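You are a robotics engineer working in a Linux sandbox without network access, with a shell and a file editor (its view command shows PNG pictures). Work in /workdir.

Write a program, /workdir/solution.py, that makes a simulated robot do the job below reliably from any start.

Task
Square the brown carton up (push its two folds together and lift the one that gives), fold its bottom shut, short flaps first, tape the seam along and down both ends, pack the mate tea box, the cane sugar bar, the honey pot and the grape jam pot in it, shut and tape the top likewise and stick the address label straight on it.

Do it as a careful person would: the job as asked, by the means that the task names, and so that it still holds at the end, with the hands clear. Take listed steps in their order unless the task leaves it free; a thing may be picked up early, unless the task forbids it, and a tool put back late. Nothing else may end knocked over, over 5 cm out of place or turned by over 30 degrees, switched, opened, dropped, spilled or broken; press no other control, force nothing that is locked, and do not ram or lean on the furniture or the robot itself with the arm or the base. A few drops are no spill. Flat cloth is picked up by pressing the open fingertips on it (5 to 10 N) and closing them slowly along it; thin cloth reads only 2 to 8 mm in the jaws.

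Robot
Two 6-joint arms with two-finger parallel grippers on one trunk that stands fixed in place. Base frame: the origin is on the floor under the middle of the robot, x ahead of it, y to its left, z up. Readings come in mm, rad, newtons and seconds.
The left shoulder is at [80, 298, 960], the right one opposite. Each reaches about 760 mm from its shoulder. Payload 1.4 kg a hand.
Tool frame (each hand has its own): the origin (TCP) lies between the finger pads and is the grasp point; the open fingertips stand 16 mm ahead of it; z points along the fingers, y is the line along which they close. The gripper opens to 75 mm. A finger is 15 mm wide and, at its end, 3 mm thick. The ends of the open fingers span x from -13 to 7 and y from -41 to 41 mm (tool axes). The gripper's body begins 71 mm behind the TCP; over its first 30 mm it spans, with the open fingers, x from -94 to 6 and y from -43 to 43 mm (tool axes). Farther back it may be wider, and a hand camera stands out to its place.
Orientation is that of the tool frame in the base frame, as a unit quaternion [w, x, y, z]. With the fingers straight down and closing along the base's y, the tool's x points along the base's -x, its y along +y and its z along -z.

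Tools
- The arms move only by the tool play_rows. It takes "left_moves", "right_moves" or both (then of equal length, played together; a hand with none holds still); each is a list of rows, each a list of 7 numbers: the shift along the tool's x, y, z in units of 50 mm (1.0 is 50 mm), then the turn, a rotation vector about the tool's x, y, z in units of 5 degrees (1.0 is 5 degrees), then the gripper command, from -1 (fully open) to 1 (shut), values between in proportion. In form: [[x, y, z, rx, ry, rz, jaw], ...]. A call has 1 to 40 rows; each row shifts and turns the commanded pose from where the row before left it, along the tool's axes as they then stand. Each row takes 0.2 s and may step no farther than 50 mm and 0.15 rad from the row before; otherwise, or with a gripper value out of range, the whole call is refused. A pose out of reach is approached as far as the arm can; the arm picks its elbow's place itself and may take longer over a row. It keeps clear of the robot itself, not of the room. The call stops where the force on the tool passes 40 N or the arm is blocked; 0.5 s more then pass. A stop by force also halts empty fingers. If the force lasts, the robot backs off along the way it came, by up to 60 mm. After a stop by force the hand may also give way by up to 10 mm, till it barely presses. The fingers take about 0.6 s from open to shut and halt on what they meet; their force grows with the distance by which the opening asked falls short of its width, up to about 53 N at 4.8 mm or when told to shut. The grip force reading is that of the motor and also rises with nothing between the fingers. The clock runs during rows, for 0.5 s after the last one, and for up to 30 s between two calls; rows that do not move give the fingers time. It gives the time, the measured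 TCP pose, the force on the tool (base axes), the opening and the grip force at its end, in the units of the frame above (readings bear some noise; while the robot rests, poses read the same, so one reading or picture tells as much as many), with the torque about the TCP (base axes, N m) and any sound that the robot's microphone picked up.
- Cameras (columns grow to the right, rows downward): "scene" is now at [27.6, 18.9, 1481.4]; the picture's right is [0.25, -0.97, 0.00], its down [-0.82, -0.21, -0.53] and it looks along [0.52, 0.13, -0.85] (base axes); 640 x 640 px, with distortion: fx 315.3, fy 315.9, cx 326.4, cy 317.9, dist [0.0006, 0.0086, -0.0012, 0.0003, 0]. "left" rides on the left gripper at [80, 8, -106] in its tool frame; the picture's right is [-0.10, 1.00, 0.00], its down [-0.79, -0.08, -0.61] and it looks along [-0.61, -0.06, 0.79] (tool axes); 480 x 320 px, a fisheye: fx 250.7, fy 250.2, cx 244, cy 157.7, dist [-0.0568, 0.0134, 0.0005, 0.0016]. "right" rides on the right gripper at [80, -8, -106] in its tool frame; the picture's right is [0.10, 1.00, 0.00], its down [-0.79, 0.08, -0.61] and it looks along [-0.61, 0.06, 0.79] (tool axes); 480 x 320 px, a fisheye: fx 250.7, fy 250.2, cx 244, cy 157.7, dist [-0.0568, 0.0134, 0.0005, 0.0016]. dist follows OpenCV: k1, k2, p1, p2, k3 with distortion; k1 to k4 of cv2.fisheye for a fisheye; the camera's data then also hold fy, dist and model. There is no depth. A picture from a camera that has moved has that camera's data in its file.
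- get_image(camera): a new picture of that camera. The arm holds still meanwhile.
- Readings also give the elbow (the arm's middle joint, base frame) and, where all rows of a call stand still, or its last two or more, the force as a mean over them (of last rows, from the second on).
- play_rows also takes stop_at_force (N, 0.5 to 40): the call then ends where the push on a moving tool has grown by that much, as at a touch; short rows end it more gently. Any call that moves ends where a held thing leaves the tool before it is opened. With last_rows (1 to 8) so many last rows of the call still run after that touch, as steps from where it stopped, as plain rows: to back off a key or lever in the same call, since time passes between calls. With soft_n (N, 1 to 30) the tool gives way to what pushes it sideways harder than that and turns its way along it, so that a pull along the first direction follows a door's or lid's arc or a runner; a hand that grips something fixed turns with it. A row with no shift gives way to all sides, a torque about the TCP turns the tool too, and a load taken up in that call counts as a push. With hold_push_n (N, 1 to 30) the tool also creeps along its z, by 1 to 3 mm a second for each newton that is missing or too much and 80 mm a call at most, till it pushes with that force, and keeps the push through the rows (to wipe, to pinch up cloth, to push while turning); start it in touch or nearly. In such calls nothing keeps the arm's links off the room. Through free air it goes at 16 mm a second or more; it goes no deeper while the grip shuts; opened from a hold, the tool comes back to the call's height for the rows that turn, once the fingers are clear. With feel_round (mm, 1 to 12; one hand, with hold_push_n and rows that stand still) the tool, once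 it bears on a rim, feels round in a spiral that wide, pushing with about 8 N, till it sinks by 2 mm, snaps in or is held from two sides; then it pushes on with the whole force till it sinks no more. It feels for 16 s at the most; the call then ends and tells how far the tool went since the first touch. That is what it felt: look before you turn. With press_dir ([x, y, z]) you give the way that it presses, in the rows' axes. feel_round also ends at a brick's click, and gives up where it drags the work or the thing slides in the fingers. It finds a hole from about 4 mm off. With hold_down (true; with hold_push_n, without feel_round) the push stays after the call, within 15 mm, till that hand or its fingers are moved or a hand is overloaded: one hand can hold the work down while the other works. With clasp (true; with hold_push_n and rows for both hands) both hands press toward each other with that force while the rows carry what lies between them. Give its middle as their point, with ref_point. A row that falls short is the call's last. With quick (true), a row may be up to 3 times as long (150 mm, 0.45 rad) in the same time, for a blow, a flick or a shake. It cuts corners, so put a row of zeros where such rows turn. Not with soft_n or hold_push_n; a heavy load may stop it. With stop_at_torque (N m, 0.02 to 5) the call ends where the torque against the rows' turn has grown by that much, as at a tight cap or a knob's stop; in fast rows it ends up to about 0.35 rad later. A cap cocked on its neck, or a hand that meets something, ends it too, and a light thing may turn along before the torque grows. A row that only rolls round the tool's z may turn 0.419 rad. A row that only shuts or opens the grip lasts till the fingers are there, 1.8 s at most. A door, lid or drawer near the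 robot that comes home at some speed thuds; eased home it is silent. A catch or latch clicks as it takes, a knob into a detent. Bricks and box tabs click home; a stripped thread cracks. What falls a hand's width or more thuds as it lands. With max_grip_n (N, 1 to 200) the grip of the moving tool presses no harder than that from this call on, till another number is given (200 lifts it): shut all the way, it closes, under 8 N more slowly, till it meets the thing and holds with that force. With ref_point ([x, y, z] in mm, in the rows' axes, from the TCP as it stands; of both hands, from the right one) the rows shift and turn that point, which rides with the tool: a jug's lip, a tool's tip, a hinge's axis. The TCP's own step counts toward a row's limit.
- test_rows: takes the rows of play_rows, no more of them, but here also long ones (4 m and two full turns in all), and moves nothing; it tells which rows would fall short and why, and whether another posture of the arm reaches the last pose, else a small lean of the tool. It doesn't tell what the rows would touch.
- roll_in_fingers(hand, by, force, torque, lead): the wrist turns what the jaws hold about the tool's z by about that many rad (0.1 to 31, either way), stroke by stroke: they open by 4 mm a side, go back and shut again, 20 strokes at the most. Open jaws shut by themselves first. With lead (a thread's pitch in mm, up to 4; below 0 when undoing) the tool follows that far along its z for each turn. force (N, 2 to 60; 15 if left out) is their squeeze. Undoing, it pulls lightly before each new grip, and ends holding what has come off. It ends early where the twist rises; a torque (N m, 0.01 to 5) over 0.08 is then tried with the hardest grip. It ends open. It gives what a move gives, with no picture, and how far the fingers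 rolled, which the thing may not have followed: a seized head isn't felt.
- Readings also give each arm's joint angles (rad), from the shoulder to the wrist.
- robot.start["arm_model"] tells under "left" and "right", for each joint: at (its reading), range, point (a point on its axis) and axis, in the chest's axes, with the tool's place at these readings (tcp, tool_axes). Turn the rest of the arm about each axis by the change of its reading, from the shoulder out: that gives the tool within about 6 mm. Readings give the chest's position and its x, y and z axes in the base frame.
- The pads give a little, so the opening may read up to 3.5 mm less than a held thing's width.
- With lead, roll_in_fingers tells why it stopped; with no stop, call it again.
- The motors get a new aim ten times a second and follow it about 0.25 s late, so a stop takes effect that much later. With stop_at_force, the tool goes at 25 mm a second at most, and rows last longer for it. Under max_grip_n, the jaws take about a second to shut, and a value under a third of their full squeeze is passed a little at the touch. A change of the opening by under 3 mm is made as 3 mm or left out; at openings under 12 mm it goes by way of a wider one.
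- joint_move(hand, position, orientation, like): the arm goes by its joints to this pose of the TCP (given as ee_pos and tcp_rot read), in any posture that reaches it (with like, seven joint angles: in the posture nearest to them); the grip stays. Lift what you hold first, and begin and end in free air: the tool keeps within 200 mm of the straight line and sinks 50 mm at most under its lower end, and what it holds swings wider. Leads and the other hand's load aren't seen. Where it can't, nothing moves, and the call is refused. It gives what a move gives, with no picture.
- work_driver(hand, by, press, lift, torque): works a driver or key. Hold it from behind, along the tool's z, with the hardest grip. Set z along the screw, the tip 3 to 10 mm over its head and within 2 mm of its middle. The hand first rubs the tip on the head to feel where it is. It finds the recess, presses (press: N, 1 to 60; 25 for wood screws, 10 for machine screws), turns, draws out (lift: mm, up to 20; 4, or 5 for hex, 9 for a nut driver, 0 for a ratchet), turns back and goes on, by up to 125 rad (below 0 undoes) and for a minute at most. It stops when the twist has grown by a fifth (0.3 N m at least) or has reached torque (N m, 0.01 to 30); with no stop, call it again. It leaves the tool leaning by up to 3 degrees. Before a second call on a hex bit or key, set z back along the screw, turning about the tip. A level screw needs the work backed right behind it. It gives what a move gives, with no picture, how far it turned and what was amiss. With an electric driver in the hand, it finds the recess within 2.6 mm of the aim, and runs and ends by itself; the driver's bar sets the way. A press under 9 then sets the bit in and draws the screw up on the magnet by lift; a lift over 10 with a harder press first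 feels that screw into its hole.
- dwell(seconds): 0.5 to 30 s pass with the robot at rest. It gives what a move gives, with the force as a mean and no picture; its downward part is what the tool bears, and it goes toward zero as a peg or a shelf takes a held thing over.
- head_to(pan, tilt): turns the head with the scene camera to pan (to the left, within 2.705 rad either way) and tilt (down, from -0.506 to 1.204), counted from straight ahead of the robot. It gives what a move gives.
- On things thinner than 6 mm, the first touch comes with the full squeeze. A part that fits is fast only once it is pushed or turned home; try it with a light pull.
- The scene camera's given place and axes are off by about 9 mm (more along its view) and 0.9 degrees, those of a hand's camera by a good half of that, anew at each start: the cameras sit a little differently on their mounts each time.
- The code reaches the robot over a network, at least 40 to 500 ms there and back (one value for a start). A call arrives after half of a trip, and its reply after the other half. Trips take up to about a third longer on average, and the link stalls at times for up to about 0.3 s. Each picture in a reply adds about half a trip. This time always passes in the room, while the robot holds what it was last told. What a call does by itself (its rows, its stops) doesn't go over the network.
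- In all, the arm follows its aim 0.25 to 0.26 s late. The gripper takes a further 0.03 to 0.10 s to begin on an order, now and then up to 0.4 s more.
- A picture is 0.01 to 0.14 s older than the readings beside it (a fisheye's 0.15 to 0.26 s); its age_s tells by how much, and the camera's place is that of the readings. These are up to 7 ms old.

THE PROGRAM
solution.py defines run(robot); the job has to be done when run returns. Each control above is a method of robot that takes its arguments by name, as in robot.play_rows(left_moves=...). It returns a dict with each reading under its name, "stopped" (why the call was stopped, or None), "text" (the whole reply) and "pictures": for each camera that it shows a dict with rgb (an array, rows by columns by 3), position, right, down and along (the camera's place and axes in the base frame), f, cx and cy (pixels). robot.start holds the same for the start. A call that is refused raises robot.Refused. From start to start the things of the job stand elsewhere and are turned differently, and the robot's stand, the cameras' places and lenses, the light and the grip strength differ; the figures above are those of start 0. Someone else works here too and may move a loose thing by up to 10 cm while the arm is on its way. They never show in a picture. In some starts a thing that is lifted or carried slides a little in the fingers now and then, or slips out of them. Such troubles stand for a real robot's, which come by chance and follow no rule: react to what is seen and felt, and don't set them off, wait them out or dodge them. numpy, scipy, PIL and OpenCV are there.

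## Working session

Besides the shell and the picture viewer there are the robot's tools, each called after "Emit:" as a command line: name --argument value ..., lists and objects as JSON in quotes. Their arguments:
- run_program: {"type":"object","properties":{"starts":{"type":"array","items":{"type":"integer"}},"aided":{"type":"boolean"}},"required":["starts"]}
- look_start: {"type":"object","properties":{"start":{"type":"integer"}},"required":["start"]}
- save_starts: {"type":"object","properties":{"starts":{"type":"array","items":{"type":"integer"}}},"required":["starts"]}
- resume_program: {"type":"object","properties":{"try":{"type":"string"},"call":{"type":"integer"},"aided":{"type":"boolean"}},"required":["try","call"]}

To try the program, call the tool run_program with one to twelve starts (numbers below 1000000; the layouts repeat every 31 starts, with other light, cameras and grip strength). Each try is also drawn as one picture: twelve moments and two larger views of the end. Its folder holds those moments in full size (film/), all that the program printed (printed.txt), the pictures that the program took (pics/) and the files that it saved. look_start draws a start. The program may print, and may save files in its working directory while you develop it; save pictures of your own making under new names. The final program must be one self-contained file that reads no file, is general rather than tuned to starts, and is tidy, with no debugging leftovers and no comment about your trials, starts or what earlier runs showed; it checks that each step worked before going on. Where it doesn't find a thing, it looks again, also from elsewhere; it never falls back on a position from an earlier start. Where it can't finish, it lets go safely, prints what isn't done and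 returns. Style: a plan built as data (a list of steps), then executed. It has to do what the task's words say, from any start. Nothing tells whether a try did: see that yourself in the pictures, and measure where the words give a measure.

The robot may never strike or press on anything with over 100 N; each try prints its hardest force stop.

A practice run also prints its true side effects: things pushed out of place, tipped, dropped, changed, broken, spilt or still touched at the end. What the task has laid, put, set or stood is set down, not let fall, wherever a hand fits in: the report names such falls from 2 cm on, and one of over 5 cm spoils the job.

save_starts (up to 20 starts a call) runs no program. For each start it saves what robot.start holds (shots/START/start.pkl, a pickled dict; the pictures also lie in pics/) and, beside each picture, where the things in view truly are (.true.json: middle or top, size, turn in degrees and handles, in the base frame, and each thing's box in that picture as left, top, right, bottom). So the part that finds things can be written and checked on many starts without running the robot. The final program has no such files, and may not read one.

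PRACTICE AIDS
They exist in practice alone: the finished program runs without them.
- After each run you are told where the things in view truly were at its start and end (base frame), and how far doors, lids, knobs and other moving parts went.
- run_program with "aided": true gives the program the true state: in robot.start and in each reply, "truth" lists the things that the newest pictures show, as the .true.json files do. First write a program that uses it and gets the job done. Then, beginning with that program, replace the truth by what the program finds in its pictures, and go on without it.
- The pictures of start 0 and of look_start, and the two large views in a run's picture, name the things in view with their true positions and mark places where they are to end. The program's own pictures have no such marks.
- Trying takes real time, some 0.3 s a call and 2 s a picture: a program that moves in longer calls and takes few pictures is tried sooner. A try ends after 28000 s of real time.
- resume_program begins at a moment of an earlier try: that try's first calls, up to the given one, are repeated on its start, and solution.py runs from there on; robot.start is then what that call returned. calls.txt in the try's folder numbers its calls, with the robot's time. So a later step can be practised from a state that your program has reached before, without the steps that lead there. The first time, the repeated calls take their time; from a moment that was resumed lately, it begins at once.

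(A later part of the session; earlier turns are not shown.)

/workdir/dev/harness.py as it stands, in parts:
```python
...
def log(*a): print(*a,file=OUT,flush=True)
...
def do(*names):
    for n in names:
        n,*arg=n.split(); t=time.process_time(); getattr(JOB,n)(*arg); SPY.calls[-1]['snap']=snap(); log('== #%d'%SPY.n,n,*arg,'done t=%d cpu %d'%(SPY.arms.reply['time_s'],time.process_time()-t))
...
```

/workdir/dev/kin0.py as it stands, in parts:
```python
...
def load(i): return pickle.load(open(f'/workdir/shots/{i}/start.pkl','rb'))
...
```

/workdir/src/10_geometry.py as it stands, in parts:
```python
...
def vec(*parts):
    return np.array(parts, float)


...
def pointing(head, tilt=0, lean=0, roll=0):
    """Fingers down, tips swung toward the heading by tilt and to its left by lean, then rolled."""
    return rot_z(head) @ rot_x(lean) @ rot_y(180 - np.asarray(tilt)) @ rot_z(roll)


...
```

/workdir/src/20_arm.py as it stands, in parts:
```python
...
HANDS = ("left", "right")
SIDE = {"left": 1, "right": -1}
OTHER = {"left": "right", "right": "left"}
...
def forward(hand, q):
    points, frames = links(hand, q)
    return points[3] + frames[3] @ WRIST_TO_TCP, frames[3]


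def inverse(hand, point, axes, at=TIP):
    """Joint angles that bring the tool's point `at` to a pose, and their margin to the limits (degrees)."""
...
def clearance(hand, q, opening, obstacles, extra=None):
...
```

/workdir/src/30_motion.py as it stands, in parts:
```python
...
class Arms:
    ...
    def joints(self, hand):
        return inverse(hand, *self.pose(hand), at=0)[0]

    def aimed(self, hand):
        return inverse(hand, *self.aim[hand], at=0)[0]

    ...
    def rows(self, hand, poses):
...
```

```bash
cd /workdir; cat src/60_plans.py src/62_gun_plans.py src/70_job.py
```

```text
# ---------------------------------------------------------------- ways of handling the carton

FLOOR = [Box((750, 0, TABLE - 40), (940, 1500, 80), work=TIPS)]


def worst(paths):
    return max(path.strain for path in paths)


def effort(paths):
    return sum(path.strain + path.cost for path in paths)


def tight(gap, roomy=25):
    """The strain of a carried thing that passes another at this distance."""
    return strain(90, gap, roomy)


def hands_for(first, second):
    """Which of two places each hand takes: the left one takes that which lies farther to the left."""
    return dict(zip(HANDS, (0, 1) if first[1] > second[1] else (1, 0)))


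def pinch_stations(cartons, index, obstacles, tilts, places, skip=()):
    """Stations for a hand that holds one upper flap through these states of the carton."""
    tilt, roll, place = grid(tilts, (0, 180), places)
    stations = []
    for carton in cartons:
        hinge, along, normal = carton.flap(index, carton.upper[index])
        edge = np.cross(normal, along)
        stations.append((hinge + along * 50 + edge * place[:, None],
                         np.column_stack([edge, normal, along]) @ pointing(0, tilt, 0, roll),
                         obstacles + carton.boxes(skip=skip), abs(tilt) / 200 + abs(place) / 200))
    return stations


def way_out(path, position, carton, index, far=60):
    """The posture from which a hand slides on to the flap that it pinches at this position of its path."""
    q = path.q[position]
    return backed(path.hand, q, unit(carton.flap(index, carton.upper[index])[1] - forward(path.hand, q)[1][:, 2]) * far)


SQUARING = (2, 2, 2, 14, 30, 45, 60, 75, 90, 106, 122, 100, 80)


def squaring_paths(flat, obstacles, slide, stopper):
    """One hand stops the first fold while the other lifts the second; the carton slides on by `slide`."""
    front, along, yaw = flat.wall(3)[0], flat.axes[:, 0], bearing(flat.axes[:, 0])
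    corners = np.maximum(SQUARING, flat.corner)
    peaks = np.maximum.accumulate(corners)
    shifts = slide * np.minimum(1, np.cos(flat.corner * DEG) - np.cos(peaks * DEG))
    states = [lying(front + along * shift, yaw, corner) for shift, corner in zip(shifts, corners)]
    lean, roll, more = grid(range(-45, 46, 15), (90, 270), (-10, 0, 10))
    dislike = abs(lean) / 100 + abs(more) / 30
    options = []
    for offset in (0, -30, 30):
        stations = {hand: [] for hand in HANDS}
        for step, (carton, peak) in enumerate(zip(states, peaks)):
            gap, high = {0: (20, 75), 1: (20, 0), len(states) - 1: (20, 12)}.get(step, (0, 0))
            aside, raised = carton.axes[:, 2] * offset + Z * high, min(1, carton.corner / 90) ** 2
            first = carton.wall(3)[0] - along * (LENGTH / 2 + gap + 3) + aside
            second = carton.wall(0)[0] + carton.axes @ heading(carton.corner) * (WIDTH / 2 - 22 * raised) + aside
            second += along * (gap + 4 + max(0, 22 * raised * np.cos(carton.corner * DEG)))
            panels = lying(carton.wall(3)[0], yaw, min(carton.corner, 102)).boxes(work=range(12), by=FINGERS)
            stations[stopper].append((first, pointing(yaw, np.clip(peak - 58, 5, 46) + more, lean, roll),
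                                      FLOOR + obstacles + panels, dislike))
            stations[OTHER[stopper]].append((second, pointing(yaw + 180, 3 + carton.corner / 12 + more, lean, roll),
                                             FLOOR + obstacles + carton.boxes(work=range(12), by=FINGERS), dislike))
        paths = pair_paths(stations, roomy=14)
        options.append((effort(paths.values()) + abs(offset) / 100, paths))
    cost, paths = min(options, key=lambda option: option[0])
    return cost + tight(min(carton.room(obstacles) for carton in states[4:]) + 3), paths, states


def carrying_path(tube, goal, obstacles, flaps, above):
    """One hand pinches one of these flaps and carries the carton to its goal."""
    states = carried(tube, goal.but(corner=tube.corner), above)
    options = []
    for index in flaps:
        places = range(-90, 91, 30) if index > 1 else (-50, -25, 0, 25, 50)
        stations = pinch_stations(states, index, FLOOR + obstacles, range(-90, 91, 10), places)
        options += [(Path(hand, stations, 36, rigid=True, roomy=14), index) for hand in HANDS]
    path, index = min(options, key=lambda option: effort(option[:1]))
    return effort([path]) + tight(min(carton.room(obstacles) for carton in states[2:]) + 3), path, index, states


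def facing_flaps(carton, pair):
    """The short (0) or long (1) flap that each hand works on."""
    return {hand: 2 * pair + k for hand, k in hands_for(carton.wall(2 * pair)[0], carton.wall(2 * pair + 1)[0]).items()}


def shaping_paths(states, obstacles):
    """Each hand pinches a long flap, and together they take the carton through these states."""
    flaps = facing_flaps(states[-1], 1)
    stations = {hand: pinch_stations(states, flaps[hand], FLOOR + obstacles, range(-45, 46, 15), (-80, -40, 0, 40, 80))
                for hand in HANDS}
    paths = pair_paths(stations, opening=36, rigid=True, roomy=16)
    return effort(paths.values()) + tight(min(carton.room(obstacles) for carton in states[1:]) + 3), paths, states


def slid(first, last):
    """The states of the standing carton as it slides from one place to another."""
    yaw, swing = bearing(first.axes[:, 0]), wrap(bearing(last.axes[:, 0]) - bearing(first.axes[:, 0]), 180)
    steps = int(max(abs(swing) / 18, norm(last.centre - first.centre) / 60, abs(last.corner - first.corner) / 22)) + 2
    return [first.but(centre=first.centre + (last.centre - first.centre) * vec(part, part, 0), axes=rot_z(yaw + swing * part),
                      corner=first.corner + (last.corner - first.corner) * part) for part in np.linspace(0, 1, steps)[1:]]


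def short_flap_paths(carton, obstacles, deepest):
    """Both hands push the short flaps in, each with the pad of its outer finger."""
    angles = [0, 0] + list(np.linspace(15, deepest, 9))
    gaps = [0, 10] + [0] * 9
    flaps, stations = facing_flaps(carton, 0), {}
    tilt, lean, roll = grid(range(-30, 41, 10), range(-30, 31, 10), (90, 270))
    for hand, index in flaps.items():
        inward = -carton.wall(index)[1]
        axes = pointing(bearing(inward), tilt, lean, roll)
        ahead = axes[:, :, 1] * np.sign(axes[:, :, 1] @ inward)[:, None] * 22
        stations[hand] = []
        for step, (angle, gap) in enumerate(zip(angles, gaps)):
            now = carton.folded({0: angle, 1: angle})
            hinge, along, normal = now.flap(index, angle)
            point = hinge + along * 58 + normal * (2 + gap) if step else hinge + along * 100 + normal * 14
            stations[hand].append((point + ahead, axes, obstacles + now.boxes(skip=[4 + index]),
                                   (lean / 20) ** 2 * 0.2 + ((tilt - angle / 4) / 20) ** 2 * 0.3))
    paths = pair_paths(stations, opening=44, roomy=10)
    for hand, path in paths.items():
        path.pushing = np.array([loaded(hand, q, -2 * carton.flap(flaps[hand], angle)[2] * (angle > 0))
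                                 for q, angle in zip(path.q, angles)])
    return effort(paths.values()), paths


FIRST_FLAP = (0, 15, 30, 42, 50, 60, 68)
SECOND_FLAP = ((0, 30, 0), (0, 8, 0), (3, 0, 4), (12, 0, 7), (25, 0, 6), (40, 0, 4), (55, 0, 4), (70, 0, 4), (85, 0, 4),
               (92, 0, 6))


def long_flap_paths(carton, obstacles):
    """One hand turns the first long flap while the other keeps both short ones down and then pushes the second."""
    turner, helper, first, second = "left", "right", 2, 3
    away, level = carton.wall(second)[1], carton.folded({0: 90, 1: 90})
    lean, swing = grid((0, -8, -16), (-10, 0, 10))
    axes = pointing(bearing(-carton.axes[:, 0]) + swing, 46, lean, 180)
    point = carton.place(-63, -swing, HEIGHT / 2 - 10)
    bridge = Path(helper, [(point + away * aside + Z * high, axes, obstacles, abs(lean + 8) / 30 + abs(swing) / 15)
                           for aside, high in ((0, 110), (0, 35), (0, 0), (20, 0), (30, 110))], 10, rigid=True)
    stations = []
    for step, angle in enumerate(FIRST_FLAP):
        near = [bridge.balls(3)] if step < 4 else []
        near += [level.folded({second: a}).boxes()[4 + second] for a in (20, 40, 60, 80)] * (step == 4)
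        now = level.folded({first: angle, second: 90 * (step > 4)})
        stations += pinch_stations([now], first, obstacles + near, range(50, 81, 5), (-95, -85),
                                   skip=[4 + first])
    turn = Path(turner, stations, 6, rigid=True, roomy=10)
    tilt, lean, roll, place = grid((30, 45, 60), range(-45, 46, 15), range(0, 360, 45), range(-60, 61, 30))
    axes, stations = pointing(bearing(-away), tilt, lean, roll), []
    for angle, gap, _ in SECOND_FLAP:
        now = level.folded({first: 50, second: angle})
        hinge, along, normal = now.flap(second, angle)
        point = hinge + along * 62 + normal * (2 + gap) + carton.axes[:, 0] * place[:, None]
        stations.append((touching(point, normal, axes), axes, obstacles + [turn.balls(4)] + now.boxes(work=[4 + second]),
                         (lean / 30) ** 2 * 0.2 + ((tilt - 45) / 20) ** 2 * 0.3 + abs(place) / 200))
    push = Path(helper, stations, 0, rigid=True, roomy=10)
    return effort([bridge, turn, push]), bridge, turn, push


def cheapest(options, good, tries=99):
    """The first plan that costs no more than `good`, else the best of those tried."""
    best = None
    for _, plan in zip(range(tries), options):
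        best = plan if best is None or plan[0] < best[0] else best
        if best[0] <= good:
            break
    return best


def sound(plan, what):
    if plan[0] > 20:
        raise Trouble(f"there is no room or reach to {what}")
    return plan[1:]


def closing_places(things, lower, near):
    """Places where the flaps can be folded, the roomiest and nearest first."""
    places = [standing(x, y, yaw, lower=[lower] * 4) for x, y, yaw in
              zip(*grid(range(420, 501, 20), range(-70, 111, 30), (-64, -72)))]
    return sorted(places, key=lambda place: tight(place.room(things), 70) + norm((place.centre - near)[:2]) / 400
                  + norm(place.centre[:2] - vec(460, -10)) / 200)


def standing_plan(tube, things):
    """Stands the lying tube bottom up, if possible where its flaps can be folded."""
    goals = closing_places(things, 0, tube.centre)[:12:3] + [standing(*tube.centre[:2], bearing(tube.axes[:, 0]))]
    return cheapest((carrying_path(tube, goal, things, [2], 15) for goal in goals), 3)


def dragging_plan(tube, things):
    """Drags the lying tube round until the left hand can stand it up."""
    places = [tube.but(centre=vec(x, y, tube.centre[2]), axes=rot_z(bearing(vec(x, y, 0) - arm_base("left")) - by) @ rot_x(90))
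              for x, y, by in zip(*grid(range(450, 601, 30), range(-150, 61, 30), (14, 24)))]
    places.sort(key=lambda place: tight(place.room(things), 50) + norm(place.centre - tube.centre) / 150
                + norm(place.axes - tube.axes).sum() / 3)

    def plan(place):
        cost, *rest = carrying_path(tube, place, things, [0, 1], 2)
        return (cost + (cost < 20 and standing_plan(place, things)[0] / 2), *rest)

    return cheapest(map(plan, places), 4, 14)
# ---------------------------------------------------------------- ways of handling the tape gun
# The gun's frame has its origin in the roller, x away from the handle and y toward the roll.

ROLLER, HUB = 12.0, vec(-115, 55, 0)
GUN_BALLS = np.array([(*(HUB + heading(angle) * 30 + Z * side), 24) for angle in range(0, 360, 60) for side in (-6, 6)]
                     + [(x, 24.5, 0, 16) for x in range(-285, -180, 25)] + [(-50, 18, z, 14) for z in (-14, 14)])
END = LENGTH / 2 + CARD / 2
TOP = HEIGHT / 2 + CARD
TAIL = 58.0


class GunGrip:
    """How the right hand holds the gun: the hand's axes in the gun's frame, and the gun's parts in the hand's."""

    weight = 4.6

    def __init__(self, along, tilt, roll):
        self.tip, self.axes = vec(along, 24.5, -16), pointing(0, tilt, 0, roll)
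        self.at, self.centre = self.in_hand(vec(0, 0, 0)), self.in_hand(vec(-128, 45, 0))
        self.balls = np.column_stack([self.in_hand(GUN_BALLS[:, :3]), GUN_BALLS[:, 3]])

    def in_hand(self, points):
        return (points - self.tip) @ self.axes + TIP


CARRYING_GRIP, TAPING_GRIP = GunGrip(-205, 15, 0), GunGrip(-192, 10, 180)


def gun_axes(carton, pitch):
    """The gun upright over the seam, its roller lower than its handle by `pitch`."""
    return rot_z(bearing(carton.axes[:, 0])) @ rot_y(pitch) @ rot_x(90)


STROKE = ((END + 55, TOP + 45, 80), (END + 45, TOP - TAIL, 86), (END + ROLLER, TOP - TAIL, 86), (END + ROLLER, TOP, 86),
          (END - 10, TOP + ROLLER, 80), (40, TOP + ROLLER, 80), (-40, TOP + ROLLER, 50), (-END + 10, TOP + ROLLER, 38),
          (-END - 2 * ROLLER, TOP, 35), (-END - ROLLER, TOP - TAIL, 35), (-END - ROLLER, TOP - TAIL, 65),
          (-END - 40, TOP + 40, 55))


def taping_paths(carton, obstacles):
    """The gun's stroke, the left hand's hold across the seam at its start, and its hold beside it at its end."""
    shut, grip = carton.folded(dict.fromkeys(range(4), 90)), TAPING_GRIP
    near, more = obstacles + shut.boxes(work=range(4, 8)), vec(-8, -4, 0, 4, 8)
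    stroke = Path("right", [(shut.place(x, 0, z), gun_axes(shut, pitch + more) @ grip.axes, near, abs(more) / 10)
                            for x, z, pitch in STROKE], 22, grip.at, grip.balls, stride=50, roomy=10)
    tilt, roll = grid((10, 20, 30, 40), (0, 180))
    axes, clear = pointing(bearing(shut.axes[:, 0]), tilt, 0, roll), [stroke.balls(step) for step in range(6)]
    across = Path("left", [(shut.place(-78, 0, TOP + high), axes, near + clear, abs(tilt - 30) / 30)
                           for high in (85, 45, 20, 2)], FULL_OPENING, rigid=True, roomy=30)
    tilt, lean, roll, place = grid(range(0, 46, 15), range(-45, 1, 15), range(-135, 181, 45), range(-30, 71, 25))
    axes, clear = pointing(bearing(shut.axes[:, 0]), tilt, lean, roll), [stroke.balls(step) for step in range(7, 11)]
    beside = Path("left", [(shut.place(place, 50, TOP + high), axes, near + clear, abs(lean) / 100 + tilt / 150)
                           for high in (45, 2)], 0, rigid=True, roomy=35)
    return effort([stroke, across, beside]), stroke, across, beside
# ---------------------------------------------------------------- the job


class Job:
    """The steps of the job. Each looks at how things stand, does what is missing and checks it."""

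    def __init__(self, arms, eyes):
        self.arms, self.eyes = arms, eyes
        self.things, self.carton = {}, None

    def around(self, *skip):
        return [thing for name, thing in self.things.items() if name not in skip]

    def everything(self, *skip):
        return FLOOR + self.around(*skip) + (self.carton.boxes() if self.carton else [])

    def park(self):
        for hand in sorted(HANDS, key=lambda hand: -self.arms.tip(hand)[2]):
            self.arms.park(hand, self.everything())

    def look_at_carton(self, expected=None):
        self.carton = expected or self.carton
        self.park()
        self.carton = self.eyes.carton(self.carton)
        return self.carton

    def survey(self):
        self.park()
        self.carton, self.things = self.eyes.survey()

    def pinch(self, *hands):
        self.arms.grip(0, *hands)
        if min(map(self.arms.opening, hands)) < 1:
            raise Trouble("the fingers missed the flap")

    def square_up(self):
        arms, flat, things = self.arms, self.carton, self.around()
        plans = (squaring_paths(flat, things, slide, "left") for slide in (145, 100, 50))
        paths, states = sound(cheapest(plans, 2), "square the carton up")
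        stopper, lifter = "left", "right"

        def squeezing(step, force):
            carton = states[step]
            diagonal = unit(carton.axes @ (X * LENGTH + heading(carton.corner) * WIDTH))
            return {stopper: loaded(stopper, paths[stopper].q[step], diagonal * vec(force, force, 0) - Z * 2),
                    lifter: loaded(lifter, paths[lifter].q[step], -diagonal * force - Z * 2 * (step < 3))}

        def span():
            return norm(arms.tip(stopper) - arms.tip(lifter))

        arms.begin({hand: path.q[0] for hand, path in paths.items()}, self.everything(), 0)
        arms.play(squeezing(1, 0), 12)
        arms.play(squeezing(2, 7), 6)
        flat_span = span()
        arms.play(squeezing(3, 7), 8)
        for force in (8, 12, 15, 18, 22):
            arms.play(squeezing(4, force), 6)
            note("squeeze", force, span() - flat_span)
            if span() < flat_span - 14 or flat.corner > 20:
                break
        rest = [squeezing(step, force) for step, force in enumerate((6, 4, 3, 3, 3, 3, 0, 0), 5)]
        arms.play({hand: [both[hand] for both in rest[:6]] for hand in HANDS}, 8)
        note("peak")
        arms.play({hand: [both[hand] for both in rest[6:]] for hand in HANDS}, 8)
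        along = flat.axes[:, 0]
        arms.shift({stopper: Z * 70 - along * 20, lifter: Z * 70 + along * 15})
        if self.look_at_carton(states[-1]).corner < 55:
            raise Trouble("the carton fell flat again")

    def carry(self, path, index, states):
        arms, hand = self.arms, path.hand
        arms.begin({hand: way_out(path, 0, states[0], index)}, self.everything(), 48)
        arms.play({hand: path.q[0]}, 12)
        self.pinch(hand)
        note("pinched")
        arms.play({hand: [loaded(hand, q, Z * 1.3) for q in path.q[1:-1]]}, 14)
        note("carried")
        arms.play({hand: loaded(hand, path.q[-1], -Z)}, 6)
        note("down")
        arms.relax(hand)
        arms.grip(40, hand)
        arms.play({hand: way_out(path, -1, states[-1], index)}, 12)
        self.look_at_carton(states[-1])

    def stand_bottom_up(self):
        plan = standing_plan(self.carton, self.around())
        if plan[0] > 3.5:
            self.carry(*sound(dragging_plan(self.carton, self.around()), "turn the carton"))
            plan = standing_plan(self.carton, self.around())
        self.carry(*sound(plan, "stand the carton up"))
        if self.carton.axes[2, 2] < 0.95:
            raise Trouble("the carton does not stand")

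    def reshape(self, paths, states):
        arms, flaps = self.arms, facing_flaps(states[-1], 1)
        arms.begin({hand: way_out(paths[hand], 0, states[0], flaps[hand]) for hand in HANDS}, self.everything(), 44)
        arms.play({hand: paths[hand].q[0] for hand in HANDS}, 12)
        self.pinch(*HANDS)
        for step in range(1, len(states)):
            arms.play({hand: paths[hand].q[step] for hand in HANDS}, 12)
            note("shape", states[step].corner)
        arms.relax(*HANDS)
        arms.grip(40, *HANDS)
        arms.play({hand: way_out(paths[hand], -1, states[-1], flaps[hand]) for hand in HANDS}, 12)
        self.look_at_carton(states[-1])

    def true_up(self):
        """Card springs back, so the corners are bent well past square before the carton is left square."""
        tube, things = self.carton, self.around()

        def through(bent, goal):
            bent = bent.but(corner=152)
            return shaping_paths([tube] + slid(tube, bent) + slid(bent, goal.but(corner=88)), things)

        goal = self.closing_place()
        self.reshape(*sound(cheapest((through(bent, goal) for bent in (goal, tube)), 4), "true the carton up"))

    def closing_place(self):
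        things = self.around()
        places = closing_places(things, 90 * (self.carton.centre[2] < 830), self.carton.centre)
        plans = ((long_flap_paths(place, FLOOR + things)[0] + tight(place.room(things)), place) for place in places)
        return sound(cheapest(plans, 3.5, 12), "fold the flaps")[0]

    def fold_short_flaps(self):
        arms, carton = self.arms, self.carton
        paths, = sound(short_flap_paths(carton, FLOOR + self.around(), 135), "fold the short flaps")
        arms.begin({hand: paths[hand].q[0] for hand in HANDS}, self.everything(), 44)
        arms.play({hand: paths[hand].pushing[1:] for hand in HANDS}, 10)
        note("short")
        arms.play({hand: paths[hand].q[-2:3:-1] for hand in HANDS}, 10)
        arms.shift(dict.fromkeys(HANDS, Z * 75))
        if min(self.look_at_carton(carton.folded({0: 78, 1: 78})).upper[:2]) < 60:
            raise Trouble("a short flap stands open")

    def fold_long_flaps(self):
        arms, carton = self.arms, self.carton
        bridge, turn, push = sound(long_flap_paths(carton, FLOOR + self.around()), "fold the long flaps")
        away = carton.wall(3)[1]

        def turning(step, force=vec(0, 0, -8)):
            return loaded("left", turn.q[step], force)

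        arms.begin({"left": way_out(turn, 0, carton, 2)}, self.everything(), 44)
        arms.play({"left": turn.q[0]}, 12)
        self.pinch("left")
        arms.travel("right", bridge.q[0], self.everything(), 10)
        arms.play({"right": [bridge.q[1]] + [loaded("right", q, -Z * 4, vec(-45, 0, -30)) for q in bridge.q[2:4]]}, 10)
        note("bridge")
        arms.play({"left": [turning(step) for step in range(4)]}, 8)
        note("42")
        arms.play({"right": bridge.q[4]}, 12)
        arms.play({"left": turning(4)}, 8)
        note("50")
        self.carton = carton.folded({0: 90, 1: 90, 2: 50})
        arms.travel("right", push.q[0], self.everything(), 0)
        arms.play({"right": push.q[1]}, 10)
        pushes = [loaded("right", q, -carton.flap(3, max(0, angle - 15 * (angle < 80)))[2] * force)
                  for q, (angle, _, force) in zip(push.q, SECOND_FLAP)]
        holds = [turning(4, away * 0.8 * force * np.cos(angle * DEG) - Z * 8) for angle, _, force in SECOND_FLAP]
        arms.play({"right": pushes[2:], "left": holds[2:]}, 8)
        note("second")
        arms.play({"left": [turning(5, -Z * 3), turning(6, -Z * 3)]}, 8)
        note("68")
        arms.play({"left": [turn.q[5], turn.q[4], turn.q[3]]}, 8)
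        arms.play({"right": [push.q[7], push.q[6], backed("right", push.q[5], Z * 20), backed("right", push.q[5], Z * 70)]}, 10)
        note("off")
        self.turn = turn
```

```bash
cd /workdir; cat dev/harness.py dev/lib.py dev/mk.sh dev/o.sh dev/last.sh dev/res.py dev/fake.py dev/all.py; cat dev/ex_gun.py dev/ex_turn.py
```

```text
# ---- dev harness (not in the final program)
import pickle, sys, time
np.set_printoptions(precision=1,suppress=True,linewidth=170)
OUT=open('out.txt','w')
def log(*a): print(*a,file=OUT,flush=True)
class Spy:
    def __init__(s,robot):
        s.r=robot; s.start=robot.start; s.T={}; s.n=0; s.calls=[]; s.arms=None; s.snap=None; s.note(robot.start)
        if 'RESUME' in globals(): s.n=RESUME['n']; s.T=RESUME['T']; s.start=dict(RESUME['reply'])
    def note(s,r):
        for t in r.get('truth',[]): s.T[t['name'].replace('brown carton ','')]=dict(t,n=s.n)
    def __getattr__(s,name):
        def f(**kw):
            r=getattr(s.r,name)(**kw); s.n+=1; s.note(r); a=s.arms
            last=r if 'left_ee_pos' in r else a.reply
            s.calls.append(dict(n=s.n,name=name,kw=kw if name!='play_rows' else list(kw),T=dict(s.T),pictures=r.get('pictures'),aim=dict(a.aim),asked=dict(a.asked),
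                reply={k:v for k,v in last.items() if k not in('text','pictures','truth')},snap=s.snap and s.snap()))
            if r.get('stopped'): log('#%d STOP'%s.n,r['stopped'][:200])
            for k in r:
                if 'out of reach' in k: log('#%d SHORT'%s.n,k[:5],r[k][:120])
            return r
        return f
    def save(s): pickle.dump(dict(start=s.r.start,log=s.calls),open('log.pkl','wb'))
def angles(T):
    return ' '.join(''.join(w[0] for w in k.split()[:2])+':%d'%round(v['now']) for k,v in sorted(T.items(),key=lambda kv:kv[0].split()[1:2]+[kv[0]]) if 'now' in v and abs(v['now'])>=1 and k not in('back wall','left wall'))
def state(say='',*hands):
    c=SPY.T.get('brown carton'); a=SPY.arms
    log('#%d'%SPY.n,say,angles(SPY.T),c and (*map(int,c['centre']),int(c['yaw']),c['tilt']),*['%s%s F%s'%(h[0],a.tip(h).round().astype(int),a.push(h)) for h in hands])
def pic(c): return SPY.arms.call('get_image',camera=c)['pictures'][c]
def true_carton(T=None):
    """z axis: toward the bottom flaps, or up when it stands; from the newest truth of any parts"""
    T=T or SPY.T; fl={k:v for k,v in T.items() if k.endswith('flap')}; new=max(v.get('n',0) for v in fl.values())
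    from scipy.optimize import least_squares
    idx={'right':0,'left':1,'back':2,'front':3}
    th=max([(T[k].get('n',0),abs(180*(k[0]=='b')-T[k]['now'])) for k in ('right wall','left wall','back wall') if k in T])[1]
    def build(p):
        ang=lambda e:[T.get('%s %s flap'%(n,e),{'now':0})['now'] for n in idx]
        return Carton(p[:3],from_rotvec(p[3:]),ang('bottom'),ang('top'),th)
    def res(p):
        c=build(p); r=[]
        for k,v in T.items():
            w=k.split(); wt=1 if v.get('n',0)>=new else 1e-3
            if k=='brown carton': r+=list((c.wall(3)[0]-v['centre'])*wt)
            elif w[-1]=='wall': r+=list((c.wall(idx[w[0]])[0]-v['centre'])*wt)
            elif w[-1]=='flap':
                h,d,n=c.flap(idx[w[0]],v['now'],1 if w[1]=='bottom' else -1); r+=list((h-v['pivot'])*wt)+list((h+d*37.5-v['centre'])*wt)
        return np.array(r)
    s=min((least_squares(res,np.r_[450,0,830,to_rotvec(rot_z(y)@rot_x(r))]) for y in (-80,10,100) for r in (0,90,170)),key=lambda s:s.cost)
    c=build(s.x)
    if c.axes[2,2]<-.7: c=Carton(c.centre,c.axes*vec(1,-1,-1),[c.lower[i] for i in (0,1,3,2)],[c.upper[i] for i in (0,1,3,2)],180-th)
    return c
def cs(c): return 'C%s yaw %.0f up %s corner %.0f U%s L%s'%(c.centre.round().astype(int),bearing(c.axes[:,0]),(c.axes[:,2]*57.3).round().astype(int),c.corner,np.round(c.upper).astype(int),np.round(c.lower).astype(int))
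def see(say='',*hands):
    pic('scene'); a=SPY.arms; c=true_carton(); log('#%d'%SPY.n,say,cs(c),*['%s%s F%s'%(h[0],a.tip(h).round().astype(int),a.push(h)) for h in hands]); return c
def true_obstacles(skip=()):
    o=[Box((700,0,700),(800,1400,80))]
    for n,t in SPY.T.items():
        if 'size' in t and 'centre' in t and n!='brown carton' and n not in skip: o.append(Box(t['centre'],t['size'],rot_z(t['yaw'])))
    return o
NOTES=True
def note(say,*more):
    if not NOTES: return
    pic('scene'); a=SPY.arms
    log('#%d'%SPY.n,say,*[round(float(m),1) if isinstance(m,(float,np.floating)) else m for m in more],cs(like(true_carton(),JOB.carton)),*['%s%s F%s'%(h[0],a.tip(h).round().astype(int),a.push(h).round().astype(int)) for h in HANDS if np.abs(a.aimed(h)-parked(h)).max()>.1],a.reply.get('heard',''))
def like(c,e):
    if e is None: return c
    if c.axes[:,2]@e.axes[:,2]<-.5 and abs(c.axes[2,2])<.7: c=Carton(c.centre,c.axes*vec(1,-1,-1),[c.lower[i] for i in (0,1,3,2)],[c.upper[i] for i in (0,1,3,2)],180-c.corner)
    if c.axes[:,0]@e.axes[:,0]<0: c=Carton(c.centre,c.axes*vec(-1,-1,1),[c.upper[i] for i in (1,0,3,2)],[c.lower[i] for i in (1,0,3,2)],c.corner)
    return c
NAMES={'mate tea box':'tea','cane sugar bar':'sugar','honey pot':'honey','grape jam pot':'jam','label feeder':'feeder','red tape gun':'gun'}
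class TrueEyes:
    def carton(s,e):
        pic('scene'); c=like(true_carton(),e); log('#%d'%SPY.n,'LOOK',cs(c)); return c
    def survey(s):
        pic('scene'); T=SPY.T; th={NAMES[n]:Box(t['centre'],t['size'],rot_z(t['yaw'])) for n,t in T.items() if n in NAMES}
        if 'feeder' not in th: t=T['address label']; th['feeder']=Box(vec(*t['centre'][:2],777)+rot_z(t['yaw'])@vec(0,26,0),(120,118,75),rot_z(t['yaw']))
        t=T['inside']; return lying(np.array(t['top'])+rot_z(t['yaw'])@vec(0,44.5,0),t['yaw'],2),th
def snap():
    import base64; return base64.b64encode(pickle.dumps({k:freeze(v) for k,v in vars(JOB).items() if k not in('arms','eyes')}|{'_load':freeze(JOB.arms.load)})).decode()
def freeze(v):
    if isinstance(v,dict): return {k:freeze(x) for k,x in v.items()}
    if isinstance(v,(list,tuple)): return [freeze(x) for x in v]
    if type(v).__name__ in globals() and hasattr(v,'__dict__'): return {'__c':type(v).__name__,**freeze(vars(v))}
    return v
def thaw(v):
    if isinstance(v,list): return [thaw(x) for x in v]
        d={k:thaw(x) for k,x in v.items() if k!='__c'}
        if '__c' not in v: return d
        o=object.__new__(globals()[v['__c']]); o.__dict__.update(d); return o
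    return v
def do(*names):
    for n in names:
        n,*arg=n.split(); t=time.process_time(); getattr(JOB,n)(*arg); SPY.calls[-1]['snap']=snap(); log('== #%d'%SPY.n,n,*arg,'done t=%d cpu %d'%(SPY.arms.reply['time_s'],time.process_time()-t))
def dev_run(robot,main):
    global SPY,JOB
    SPY=Spy(robot); a=Arms(SPY); SPY.arms=a; JOB=Job(a,TrueEyes()); SPY.snap=snap
    if 'RESUME' in globals():
        a.aim={h:(np.array(v[0]),np.array(v[1])) for h,v in RESUME['aim'].items()}; a.asked=RESUME['asked']
        if RESUME['snap']:
            import base64; d=thaw(pickle.loads(base64.b64decode(RESUME['snap']))); a.load=d.pop('_load'); vars(JOB).update(d)
    try: main(a)
    except Exception:
        import traceback; log(traceback.format_exc()[-700:]); print('CRASH')
    finally: SPY.save()
def run(robot): dev_run(robot,main)
import glob,pickle,numpy as np
np.set_printoptions(precision=1,suppress=True,linewidth=170)
exec(''.join(open(f).read() for f in sorted(glob.glob('/workdir/src/*.py'))))
def LOG(n): return pickle.load(open(glob.glob('/workdir/runs/%03d_*'%n)[0]+'/log.pkl','rb'))
def Q(r,h): return np.delete(r[h+'_joint angles'],2)
import json,time
def truth(i):
    T={}
    for c in ['scene','left','right']:
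        for t in json.load(open(f'/workdir/shots/{i}/pics/000_{c}.true.json'))['things']: T.setdefault(t['name'],t)
    return T
def layout(i):
    T=truth(i); th={n:Box(t['centre'],t['size'],rot_z(t['yaw'])) for n,t in T.items() if 'size' in t and 'centre' in t and 'carton' not in n}
    if 'label feeder' not in th and 'address label' in T:
        t=T['address label']; th['label feeder']=Box(vec(*t['centre'][:2],777)+rot_z(t['yaw'])@vec(0,22,0),(120,118,75),rot_z(t['yaw']))
    t=T['brown carton inside']; R=rot_z(t['yaw']); return lying(np.array(t['top'])+R@vec(0,44.5,0),t['yaw'],2),th
def POSE(r,h):
    w,x,y,z=r[h+'_tcp_rot']; return np.array(r[h+'_ee_pos'],float),Rotation.from_quat([x,y,z,w]).as_matrix()
def Q(r,h): return inverse(h,*POSE(r,h),at=0)[0]
#!/bin/bash
# mk.sh files... : src + harness + files + stdin -> solution.py
cd /workdir; (cat src/*.py dev/harness.py "$@"; cat) > solution.py; python3 -m py_compile solution.py; date +%T
#!/bin/bash
cd /workdir; P=$(ls -d runs/* | tail -1); cut -c1-${W:-170} $P/out.txt | tail -n ${1:-60}
#!/bin/bash
# last.sh [cols] [width] : montage of the pictures of the newest run
cd /workdir; P=$(ls -d runs/* | tail -1); echo $P; CROP=${CROP:-170,220,490,433} ROT=1 G=0.8 dev/show.py a ${1:-3} ${2:-500} $(ls $P/pics/*.png | grep -v /000_ | tail -n ${N:-12})
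#!/usr/bin/env python3
"""res.py try call -> python source restoring the commanded state"""
import sys,pickle,glob,numpy as np
t=glob.glob(f'/workdir/runs/{int(sys.argv[1]):03d}_*')[0]; L=pickle.load(open(t+'/log.pkl','rb'))
e=[x for x in L['log'] if x['n']==int(sys.argv[2])][0]
if 'cmd' in e: e.update(aim=e['cmd'],asked={h:(1-j)*37.5 for h,j in e['jaw'].items()},reply=e['last'])
print('RESUME=',repr(dict(n=e['n'],aim={h:(v[0].tolist(),v[1].tolist()) for h,v in e['aim'].items()},asked={h:float(v) for h,v in e['asked'].items()},reply=e['reply'],T=e['T'],snap=e.get('snap'))))
#!/usr/bin/env python3
"""kinematic dry run of solution.py"""
import sys,pickle,os
os.chdir('/tmp'); G={}; exec(open('/workdir/solution.py').read(),G); globals().update({k:G[k] for k in 'np from_rotvec Rotation DEG inverse'.split()})
class Fake:
    def __init__(s):
        s.start=pickle.load(open('/workdir/shots/%s/start.pkl'%(sys.argv[1] if len(sys.argv)>1 else 5),'rb')); s.r=dict(s.start)
        q=lambda w:Rotation.from_quat([*w[1:],w[0]]).as_matrix()
        s.P={h:(np.array(s.r[h+'_ee_pos']),q(s.r[h+'_tcp_rot'])) for h in('left','right')}
        if 'RESUME' in G: s.P={h:(np.array(v[0]),np.array(v[1])) for h,v in G['RESUME']['aim'].items()}; s.r.update(G['RESUME']['reply'])
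        s.r['stopped']=None; s.r['truth']=[]
    def play_rows(s,**kw):
        for h in s.P:
            for r in kw.get(h+'_moves',[]):
                assert np.linalg.norm(r[:3])<=1 and np.linalg.norm(r[3:6])*5*DEG<=.15,r
                p,R=s.P[h]; s.P[h]=(p+R@np.array(r[:3])*50,R@from_rotvec(np.array(r[3:6])*5*DEG)); s.r[h+'_gripper_width']=(1-r[6])*37.5
            p,R=s.P[h]; s.r[h+'_ee_pos']=p; x=Rotation.from_matrix(R).as_quat(); s.r[h+'_tcp_rot']=[x[3],*x[:3]]
        return dict(s.r)
    def get_image(s,camera): return dict(pictures={camera:None},stopped=None)
    def __getattr__(s,n): return lambda **k: dict(s.r)
try: G['run'](Fake())
finally: print(''.join(l for l in open('/tmp/out.txt') if not l.startswith('#'))[-2500:])
def main(a):
    do('survey','square_up','stand_bottom_up','true_up','fold_short_flaps','fold_long_flaps')
GUN_BALLS=np.array([(-115+30*np.cos(t),55+30*np.sin(t),z,24) for t in np.arange(6)*np.pi/3 for z in (-6,6)]+[(x,24.5,0,16) for x in (-285,-260,-235,-210,-185)]+[(-50,18,z,14) for z in (-14,14)],float)
class Held:
    """tip at `point`, tool attitude `axes`, both in the thing's frame"""
    def __init__(s,point,axes,balls=GUN_BALLS,weight=4.6,centre=vec(-128,45,0)):
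        s.axes=axes; s.at=s.tool(point,vec(0,0,0)); s.balls=np.c_[s.tool(point,balls[:,:3]),balls[:,3]]; s.weight=weight; s.centre=s.tool(point,centre)
    def tool(s,point,p): return (p-point)@s.axes+TIP
def gun_axes(head,al,lean=0): return rot_z(head)@rot_x(lean)@rot_y(al)@rot_x(90)
def grip_of(rev,tilt,x=-201,side=1): return Held(vec(x,24.5,-16*side),rot_x(90-90*side)@pointing(0,tilt,0,180*rev))
def stroke(c,down=50):
    L=LENGTH/2+2; top=HEIGHT/2+CARD; r=12
    return [(L+r,top-down,(86,92)),(L+r,top-4,(80,86,92)),(L+r*.7,top+r*.7,(60,70,80,90)),(L-10,top+r,(50,60,70,80)),(L/2,top+r,(30,45,60,70)),(0,top+r,(20,30,45,60,70)),(-L/2,top+r,(20,30,45,60)),(-L+5,top+r,(20,30,40,50)),(-L-r,top-4,(10,20,30,40)),(-L-r,top-down,(10,20,30,40)),(-L-r,top-down,(65,))]
def stroke_path(h,g,c,o,e=1):
    v=c.axes[:,0]*e; hd=bearing(v)
    return Path(h,[(c.centre+v*x+Z*z,gun_axes(hd,np.array(al))@g.axes,o,0) for x,z,al in stroke(c)],22,at=g.at,extra=g.balls,stride=50)
def true_gun():
    t=SPY.T['red tape gun']; R=rot_z(t['yaw']); return np.array(t['centre'])+R@vec(143,-45.5,0),R
def gq(g,p,R,h='right'): return inverse(h,p,R@g.axes,g.at)
def take_gun(a,g,p,R,o):
    q=gq(g,p,R)[0]; a.travel('right',backed('right',q,Z*70),o,60); a.play({'right':[backed('right',q,Z*30),q]},12); a.grip('right',0); a.load['right']=g
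    log('gun width',a.opening('right'))
def drop_gun(a):
    a.load['right']=None; a.relax('right'); a.grip('right',60); a.shift('right',Z*70)
def swung(p,R,by):
    hub=p+R@vec(-115,55,0); return hub+rot_z(by)@(p-hub),rot_z(by)@R
def gun_now(a,g): 
    P,A=a.pose('right'); return P+A@g.at,A@g.axes.T
def gun_log(a,g,say=''):
    p,R=gun_now(a,g); t=SPY.T['red tape gun']; log('#%d'%SPY.n,say,'roller',p.round(),'al %.0f lean %.0f'%(-np.arcsin(R[2,0])/DEG,np.arcsin(R[2,2])/DEG),'F',a.push('right',g.at),'w',a.opening('right'),'truth-model',(np.array(t['centre'])-p-R@vec(-143,45.5,0)).round() if t['n']==SPY.n else '')
def hold_path(c,o,x=-80,h='left'):
    tl,ln,ro=grid((10,20,30,40),(0,),(0,180)); A=pointing(bearing(c.axes[:,0]),tl,ln,ro); top=c.centre+Z*(HEIGHT/2+CARD)+c.axes[:,0]*x
    p=Path(h,[(top+Z*z,A,o,abs(tl-30)/30) for z in (80,45,20,2)],75,rigid=True); log('hold',p.strain,p.picks[0]); return p
def gun_q(g,c,x,z,al,f=vec(0,0,0),y=0):
    q,m=inverse('right',c.centre+c.axes[:,0]*x+c.axes[:,1]*y+Z*z,gun_axes(bearing(c.axes[:,0]),al)@g.axes,g.at)
    assert m>2,(x,z,al,m); return loaded('right',q,c.axes@f,g.at)
def gsee(a,g,c,say=''):
    pic('scene'); p,R=gun_now(a,g); t=SPY.T['red tape gun']; cc=true_carton()
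    log('#%d'%SPY.n,say,'rol',((p-cc.centre)@cc.axes).round(),'al %.0f'%(-np.arcsin(R[2,0])/DEG),'F',a.push('right',g.at)@c.axes,'w %.0f'%a.opening('right'),'t-m',((np.array(t['centre'])-p-R@vec(-143,45.5,0))@c.axes).round(),cs(cc),[k for k in SPY.T if 'tape' in k and 'gun' not in k])
def true_roller():
    t=SPY.T['red tape gun']; return np.array(t['centre']),np.array(t['handles'][0])
def calibrate(a,g):
    pic('scene'); p,R=gun_now(a,g); c,h=true_roller(); d=unit(c-h); m=unit(R@vec(92,21,0)); Rc=from_rotvec(np.cross(m,d))@R
    pc=c+Rc@vec(143,-45.5,0); return pc-p
class Stroke:
    def __init__(s,a,g,c,off): s.a,s.g,s.c,s.off=a,g,c,off
    def now(s): p,R=gun_now(s.a,s.g); return (p+s.off-s.c.centre)@s.c.axes
    def q(s,x,z,al,f=vec(0,0,0),y=0):
        o=s.off@s.c.axes; return gun_q(s.g,s.c,x-o[0],z-o[2],al,f,y-o[1])
    def go(s,way,say='',left=None,pace=6,look=False):
        a=s.a; P={'right':[s.q(*w) for w in way]}
        if left is not None: P['left']=[left]*len(way)
        a.play(P,pace); heard=a.reply.get('heard','')
        if look: pic('scene')
        log('#%d'%SPY.n,say,s.now().round(),'F',a.push('right',s.g.at)@s.c.axes,heard,cs(true_carton()) if look else '')
def steady_path(c,o):
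    tl,ln,ro,x=grid((0,15,30,45),(-45,-30,-15,0),(-90,-45,0,45,90),(-20,20,60)); A=pointing(bearing(c.axes[:,0]),tl,ln,ro); top=c.centre+Z*(HEIGHT/2+CARD)+c.axes[:,0]*x[:,None]+c.axes[:,1]*48
    p=Path('left',[(top+Z*z,A,o,abs(ln)/100+tl/150) for z in (40,2)],0,rigid=True); p.choice=np.c_[tl,ln,ro,x][p.picks[0]]; return p
def near_sweep(g,c):
    return [Balls(*body('right',gun_q(g,c,x,z,al),22,g.balls)) for x,z,al in ((-60,66,40),(-110,66,30),(-126,0,25),(-126,0,45),(-126,0,70))]
def clasp_plan(carton,pair,roll,spot,head,obstacles,grab=vec(0,0,0),spread=60):
    """carton.axes[:,pair] is the clasp axis; it is turned by roll about it and ends heading head at spot"""
    axis=carton.axes[:,pair]; h0=bearing(axis); swing=wrap(head-h0,180); n=int(max(abs(roll),abs(swing)*1.5)/15+.99)
    att=lambda t:rot_z(swing*t)@from_rotvec(axis*roll*t*DEG)@carton.axes
    high=740+15+max(carton.moved(carton.centre,att(t)).depth() for t in np.linspace(0,1,n+1))
    end=vec(*spot,740+carton.moved(carton.centre,att(1)).depth())
    up0,up1=vec(*carton.centre[:2],high),vec(*spot,high)
    S=[(carton,30),(carton,0),(carton.moved((carton.centre+up0)/2,carton.axes),0)]+[(carton.moved(up0+(up1-up0)*t,att(t)),0) for t in np.linspace(0,1,n+1)]
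    S+=[(carton.moved((up1+end)/2,att(1)),0),(carton.moved(end,att(1)),0),(carton.moved(end,att(1)),30)]
    wall={h:2*pair+int(axis[1]*SIDE[h]<0) for h in HANDS}
    def contact(c,h,gap): m,nrm,_=c.wall(wall[h]); return m+c.axes@grab+nrm*(2+gap),nrm
    obs=[obstacles+c.boxes(work=range(12)) for c,_ in S]
    best=None
    for drv in HANDS:
        piv=OTHER[drv]; sw=np.arange(-35,41,7.5)
        tl,az,ro=grid((15,30,45,58),range(0,360,30),range(0,360,30))
        st=[]
        for (c,gap),o in zip(S,obs):
            p,nrm=contact(c,piv,gap); base=pointing(bearing(-nrm),90)
            st.append((p,base@rot_z(az)@rot_y(tl)@rot_z(ro-az),o,(tl/60)**2*.3))
        qp,_,wp=best_path(piv,st,0)
        for a0 in range(0,360,15):
            p,nrm=contact(carton,drv,0); rel=carton.axes.T@pointing(bearing(-nrm),90)@rot_z(a0)
            st=[(contact(c,drv,gap)[0],c.axes@rel@rot_y(sw),o,(sw/40)**2*.2) for (c,gap),o in zip(S,obs)]
            if min(inverse(drv,p,R)[1].max() for p,R,_,_ in st)<2.5: continue
            qd,pk,wd=best_path(drv,st,spread)
            if best is None or wd+wp<best[0]: best=wd+wp,drv,{drv:qd,piv:qp},S,a0,sw[pk],wall,(wd,wp)
    return best
def clasp_run(a,plan,carton,obstacles,f=7,spread=60):
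    w,drv,Q,S,a0,sw,wall,ws=plan; log('clasp',ws,drv,a0,sw)
    for h in HANDS: a.travel(h,Q[h][0],obstacles+carton.boxes(),spread if h==drv else 0)
    pic('scene'); state('at',*HANDS)
    nrm=lambda k,h:S[k][0].wall(wall[h])[1]
    a.play({h:inverse(h,forward(h,Q[h][1])[0]-nrm(1,h)*9,forward(h,Q[h][1])[1],at=0)[0] for h in HANDS},pace=6); state('touch',*HANDS)
    cmd=lambda ks:{h:[loaded(h,Q[h][k],-nrm(k,h)*f+Z*.6) for k in ks] for h in HANDS}
    a.play(cmd([1]),pace=6); state('clasp',*HANDS)
    a.play(cmd([2,3]),pace=12); state('lift',*HANDS); n=len(S)
    for k in range(4,n-3,3): a.play(cmd(range(k,min(k+3,n-3))),pace=20); state('turn',*HANDS); pic('scene')
    a.play(cmd([n-3,n-2]),pace=10); state('down',*HANDS)
    a.play({h:Q[h][n-2:] for h in HANDS},pace=8); pic('scene'); state('off',*HANDS)
```

View /workdir/start0/pics/000_scene.png

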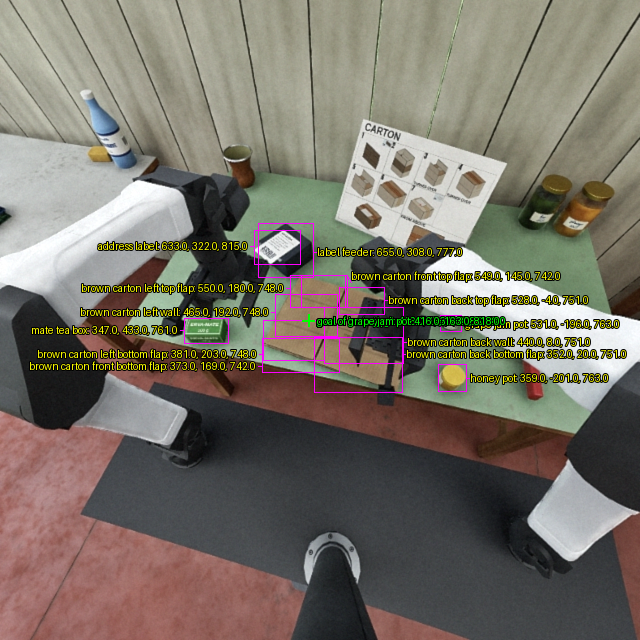

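```bash
cd /workdir; grep -h SHORT runs/05[3-5]*/out.txt | cut -c1-250; python3 - <<'E'
import pickle,glob
L=pickle.load(open(glob.glob('/workdir/runs/055_*')[0]+'/log.pkl','rb'))
r=L['log'][-1]['reply']; print({k:v for k,v in r.items() if 'reach' in k})
E
cat > dev/_m.py <<'E'
def main(a):
    do('survey')
    rnd=np.random.default_rng(1); data=[]
    for hand in HANDS:
        o=OTHER[hand]
        for k in range(260):
            for _ in range(1000):
                p=vec(rnd.uniform(60,380),SIDE[hand]*rnd.uniform(-330,330),rnd.uniform(750,1150))
                R=pointing(rnd.uniform(-180,180),rnd.uniform(0,80),0,rnd.uniform(-180,180))
                g,m=inverse(hand,p,R)
                if m>4 and clearance(hand,g,75,[])<40: break
            s=a.aimed(hand); path=np.linspace(s,g,41)[1:]
            keep=dict(a.aim); rows=a.rows(hand,list(zip(*forward(hand,path)))); a.aim=keep
            try: r=SPY.r.test_rows(**{hand+'_moves':rows})
            except Exception as e: log('ref',str(e)[:100]); continue
            data.append(dict(hand=hand,path=path,other=a.joints(o),text=r['text']))
            if k<4: log(r['text'][:500])
    pickle.dump(data,open('body.pkl','wb'))
E
dev/mk.sh dev/_m.py </dev/null
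```

```text
#247 SHORT left  row 9 (row 9: the arm would meet the other arm; short by 6.0 mm and 0.017 rad)
#248 SHORT right row 1 (row 1: the arm would meet the other arm; short by 5.0 mm and 0.017 rad)
#250 SHORT right row 1 (row 1: the arm would meet the other arm; short by 6.0 mm and 0.017 rad)
#253 SHORT right row 1 (row 1: the arm would meet the other arm; short by 5.0 mm and 0.017 rad)
#27 SHORT right row 35 (row 35: the arm would meet the robot's body; short by 31.0 mm and 0.122 rad)
{'right hand out of reach, approached as far as the arm can': "row 35 (row 35: the arm would meet the robot's body; short by 31.0 mm and 0.122 rad)"}
08:16:17
```

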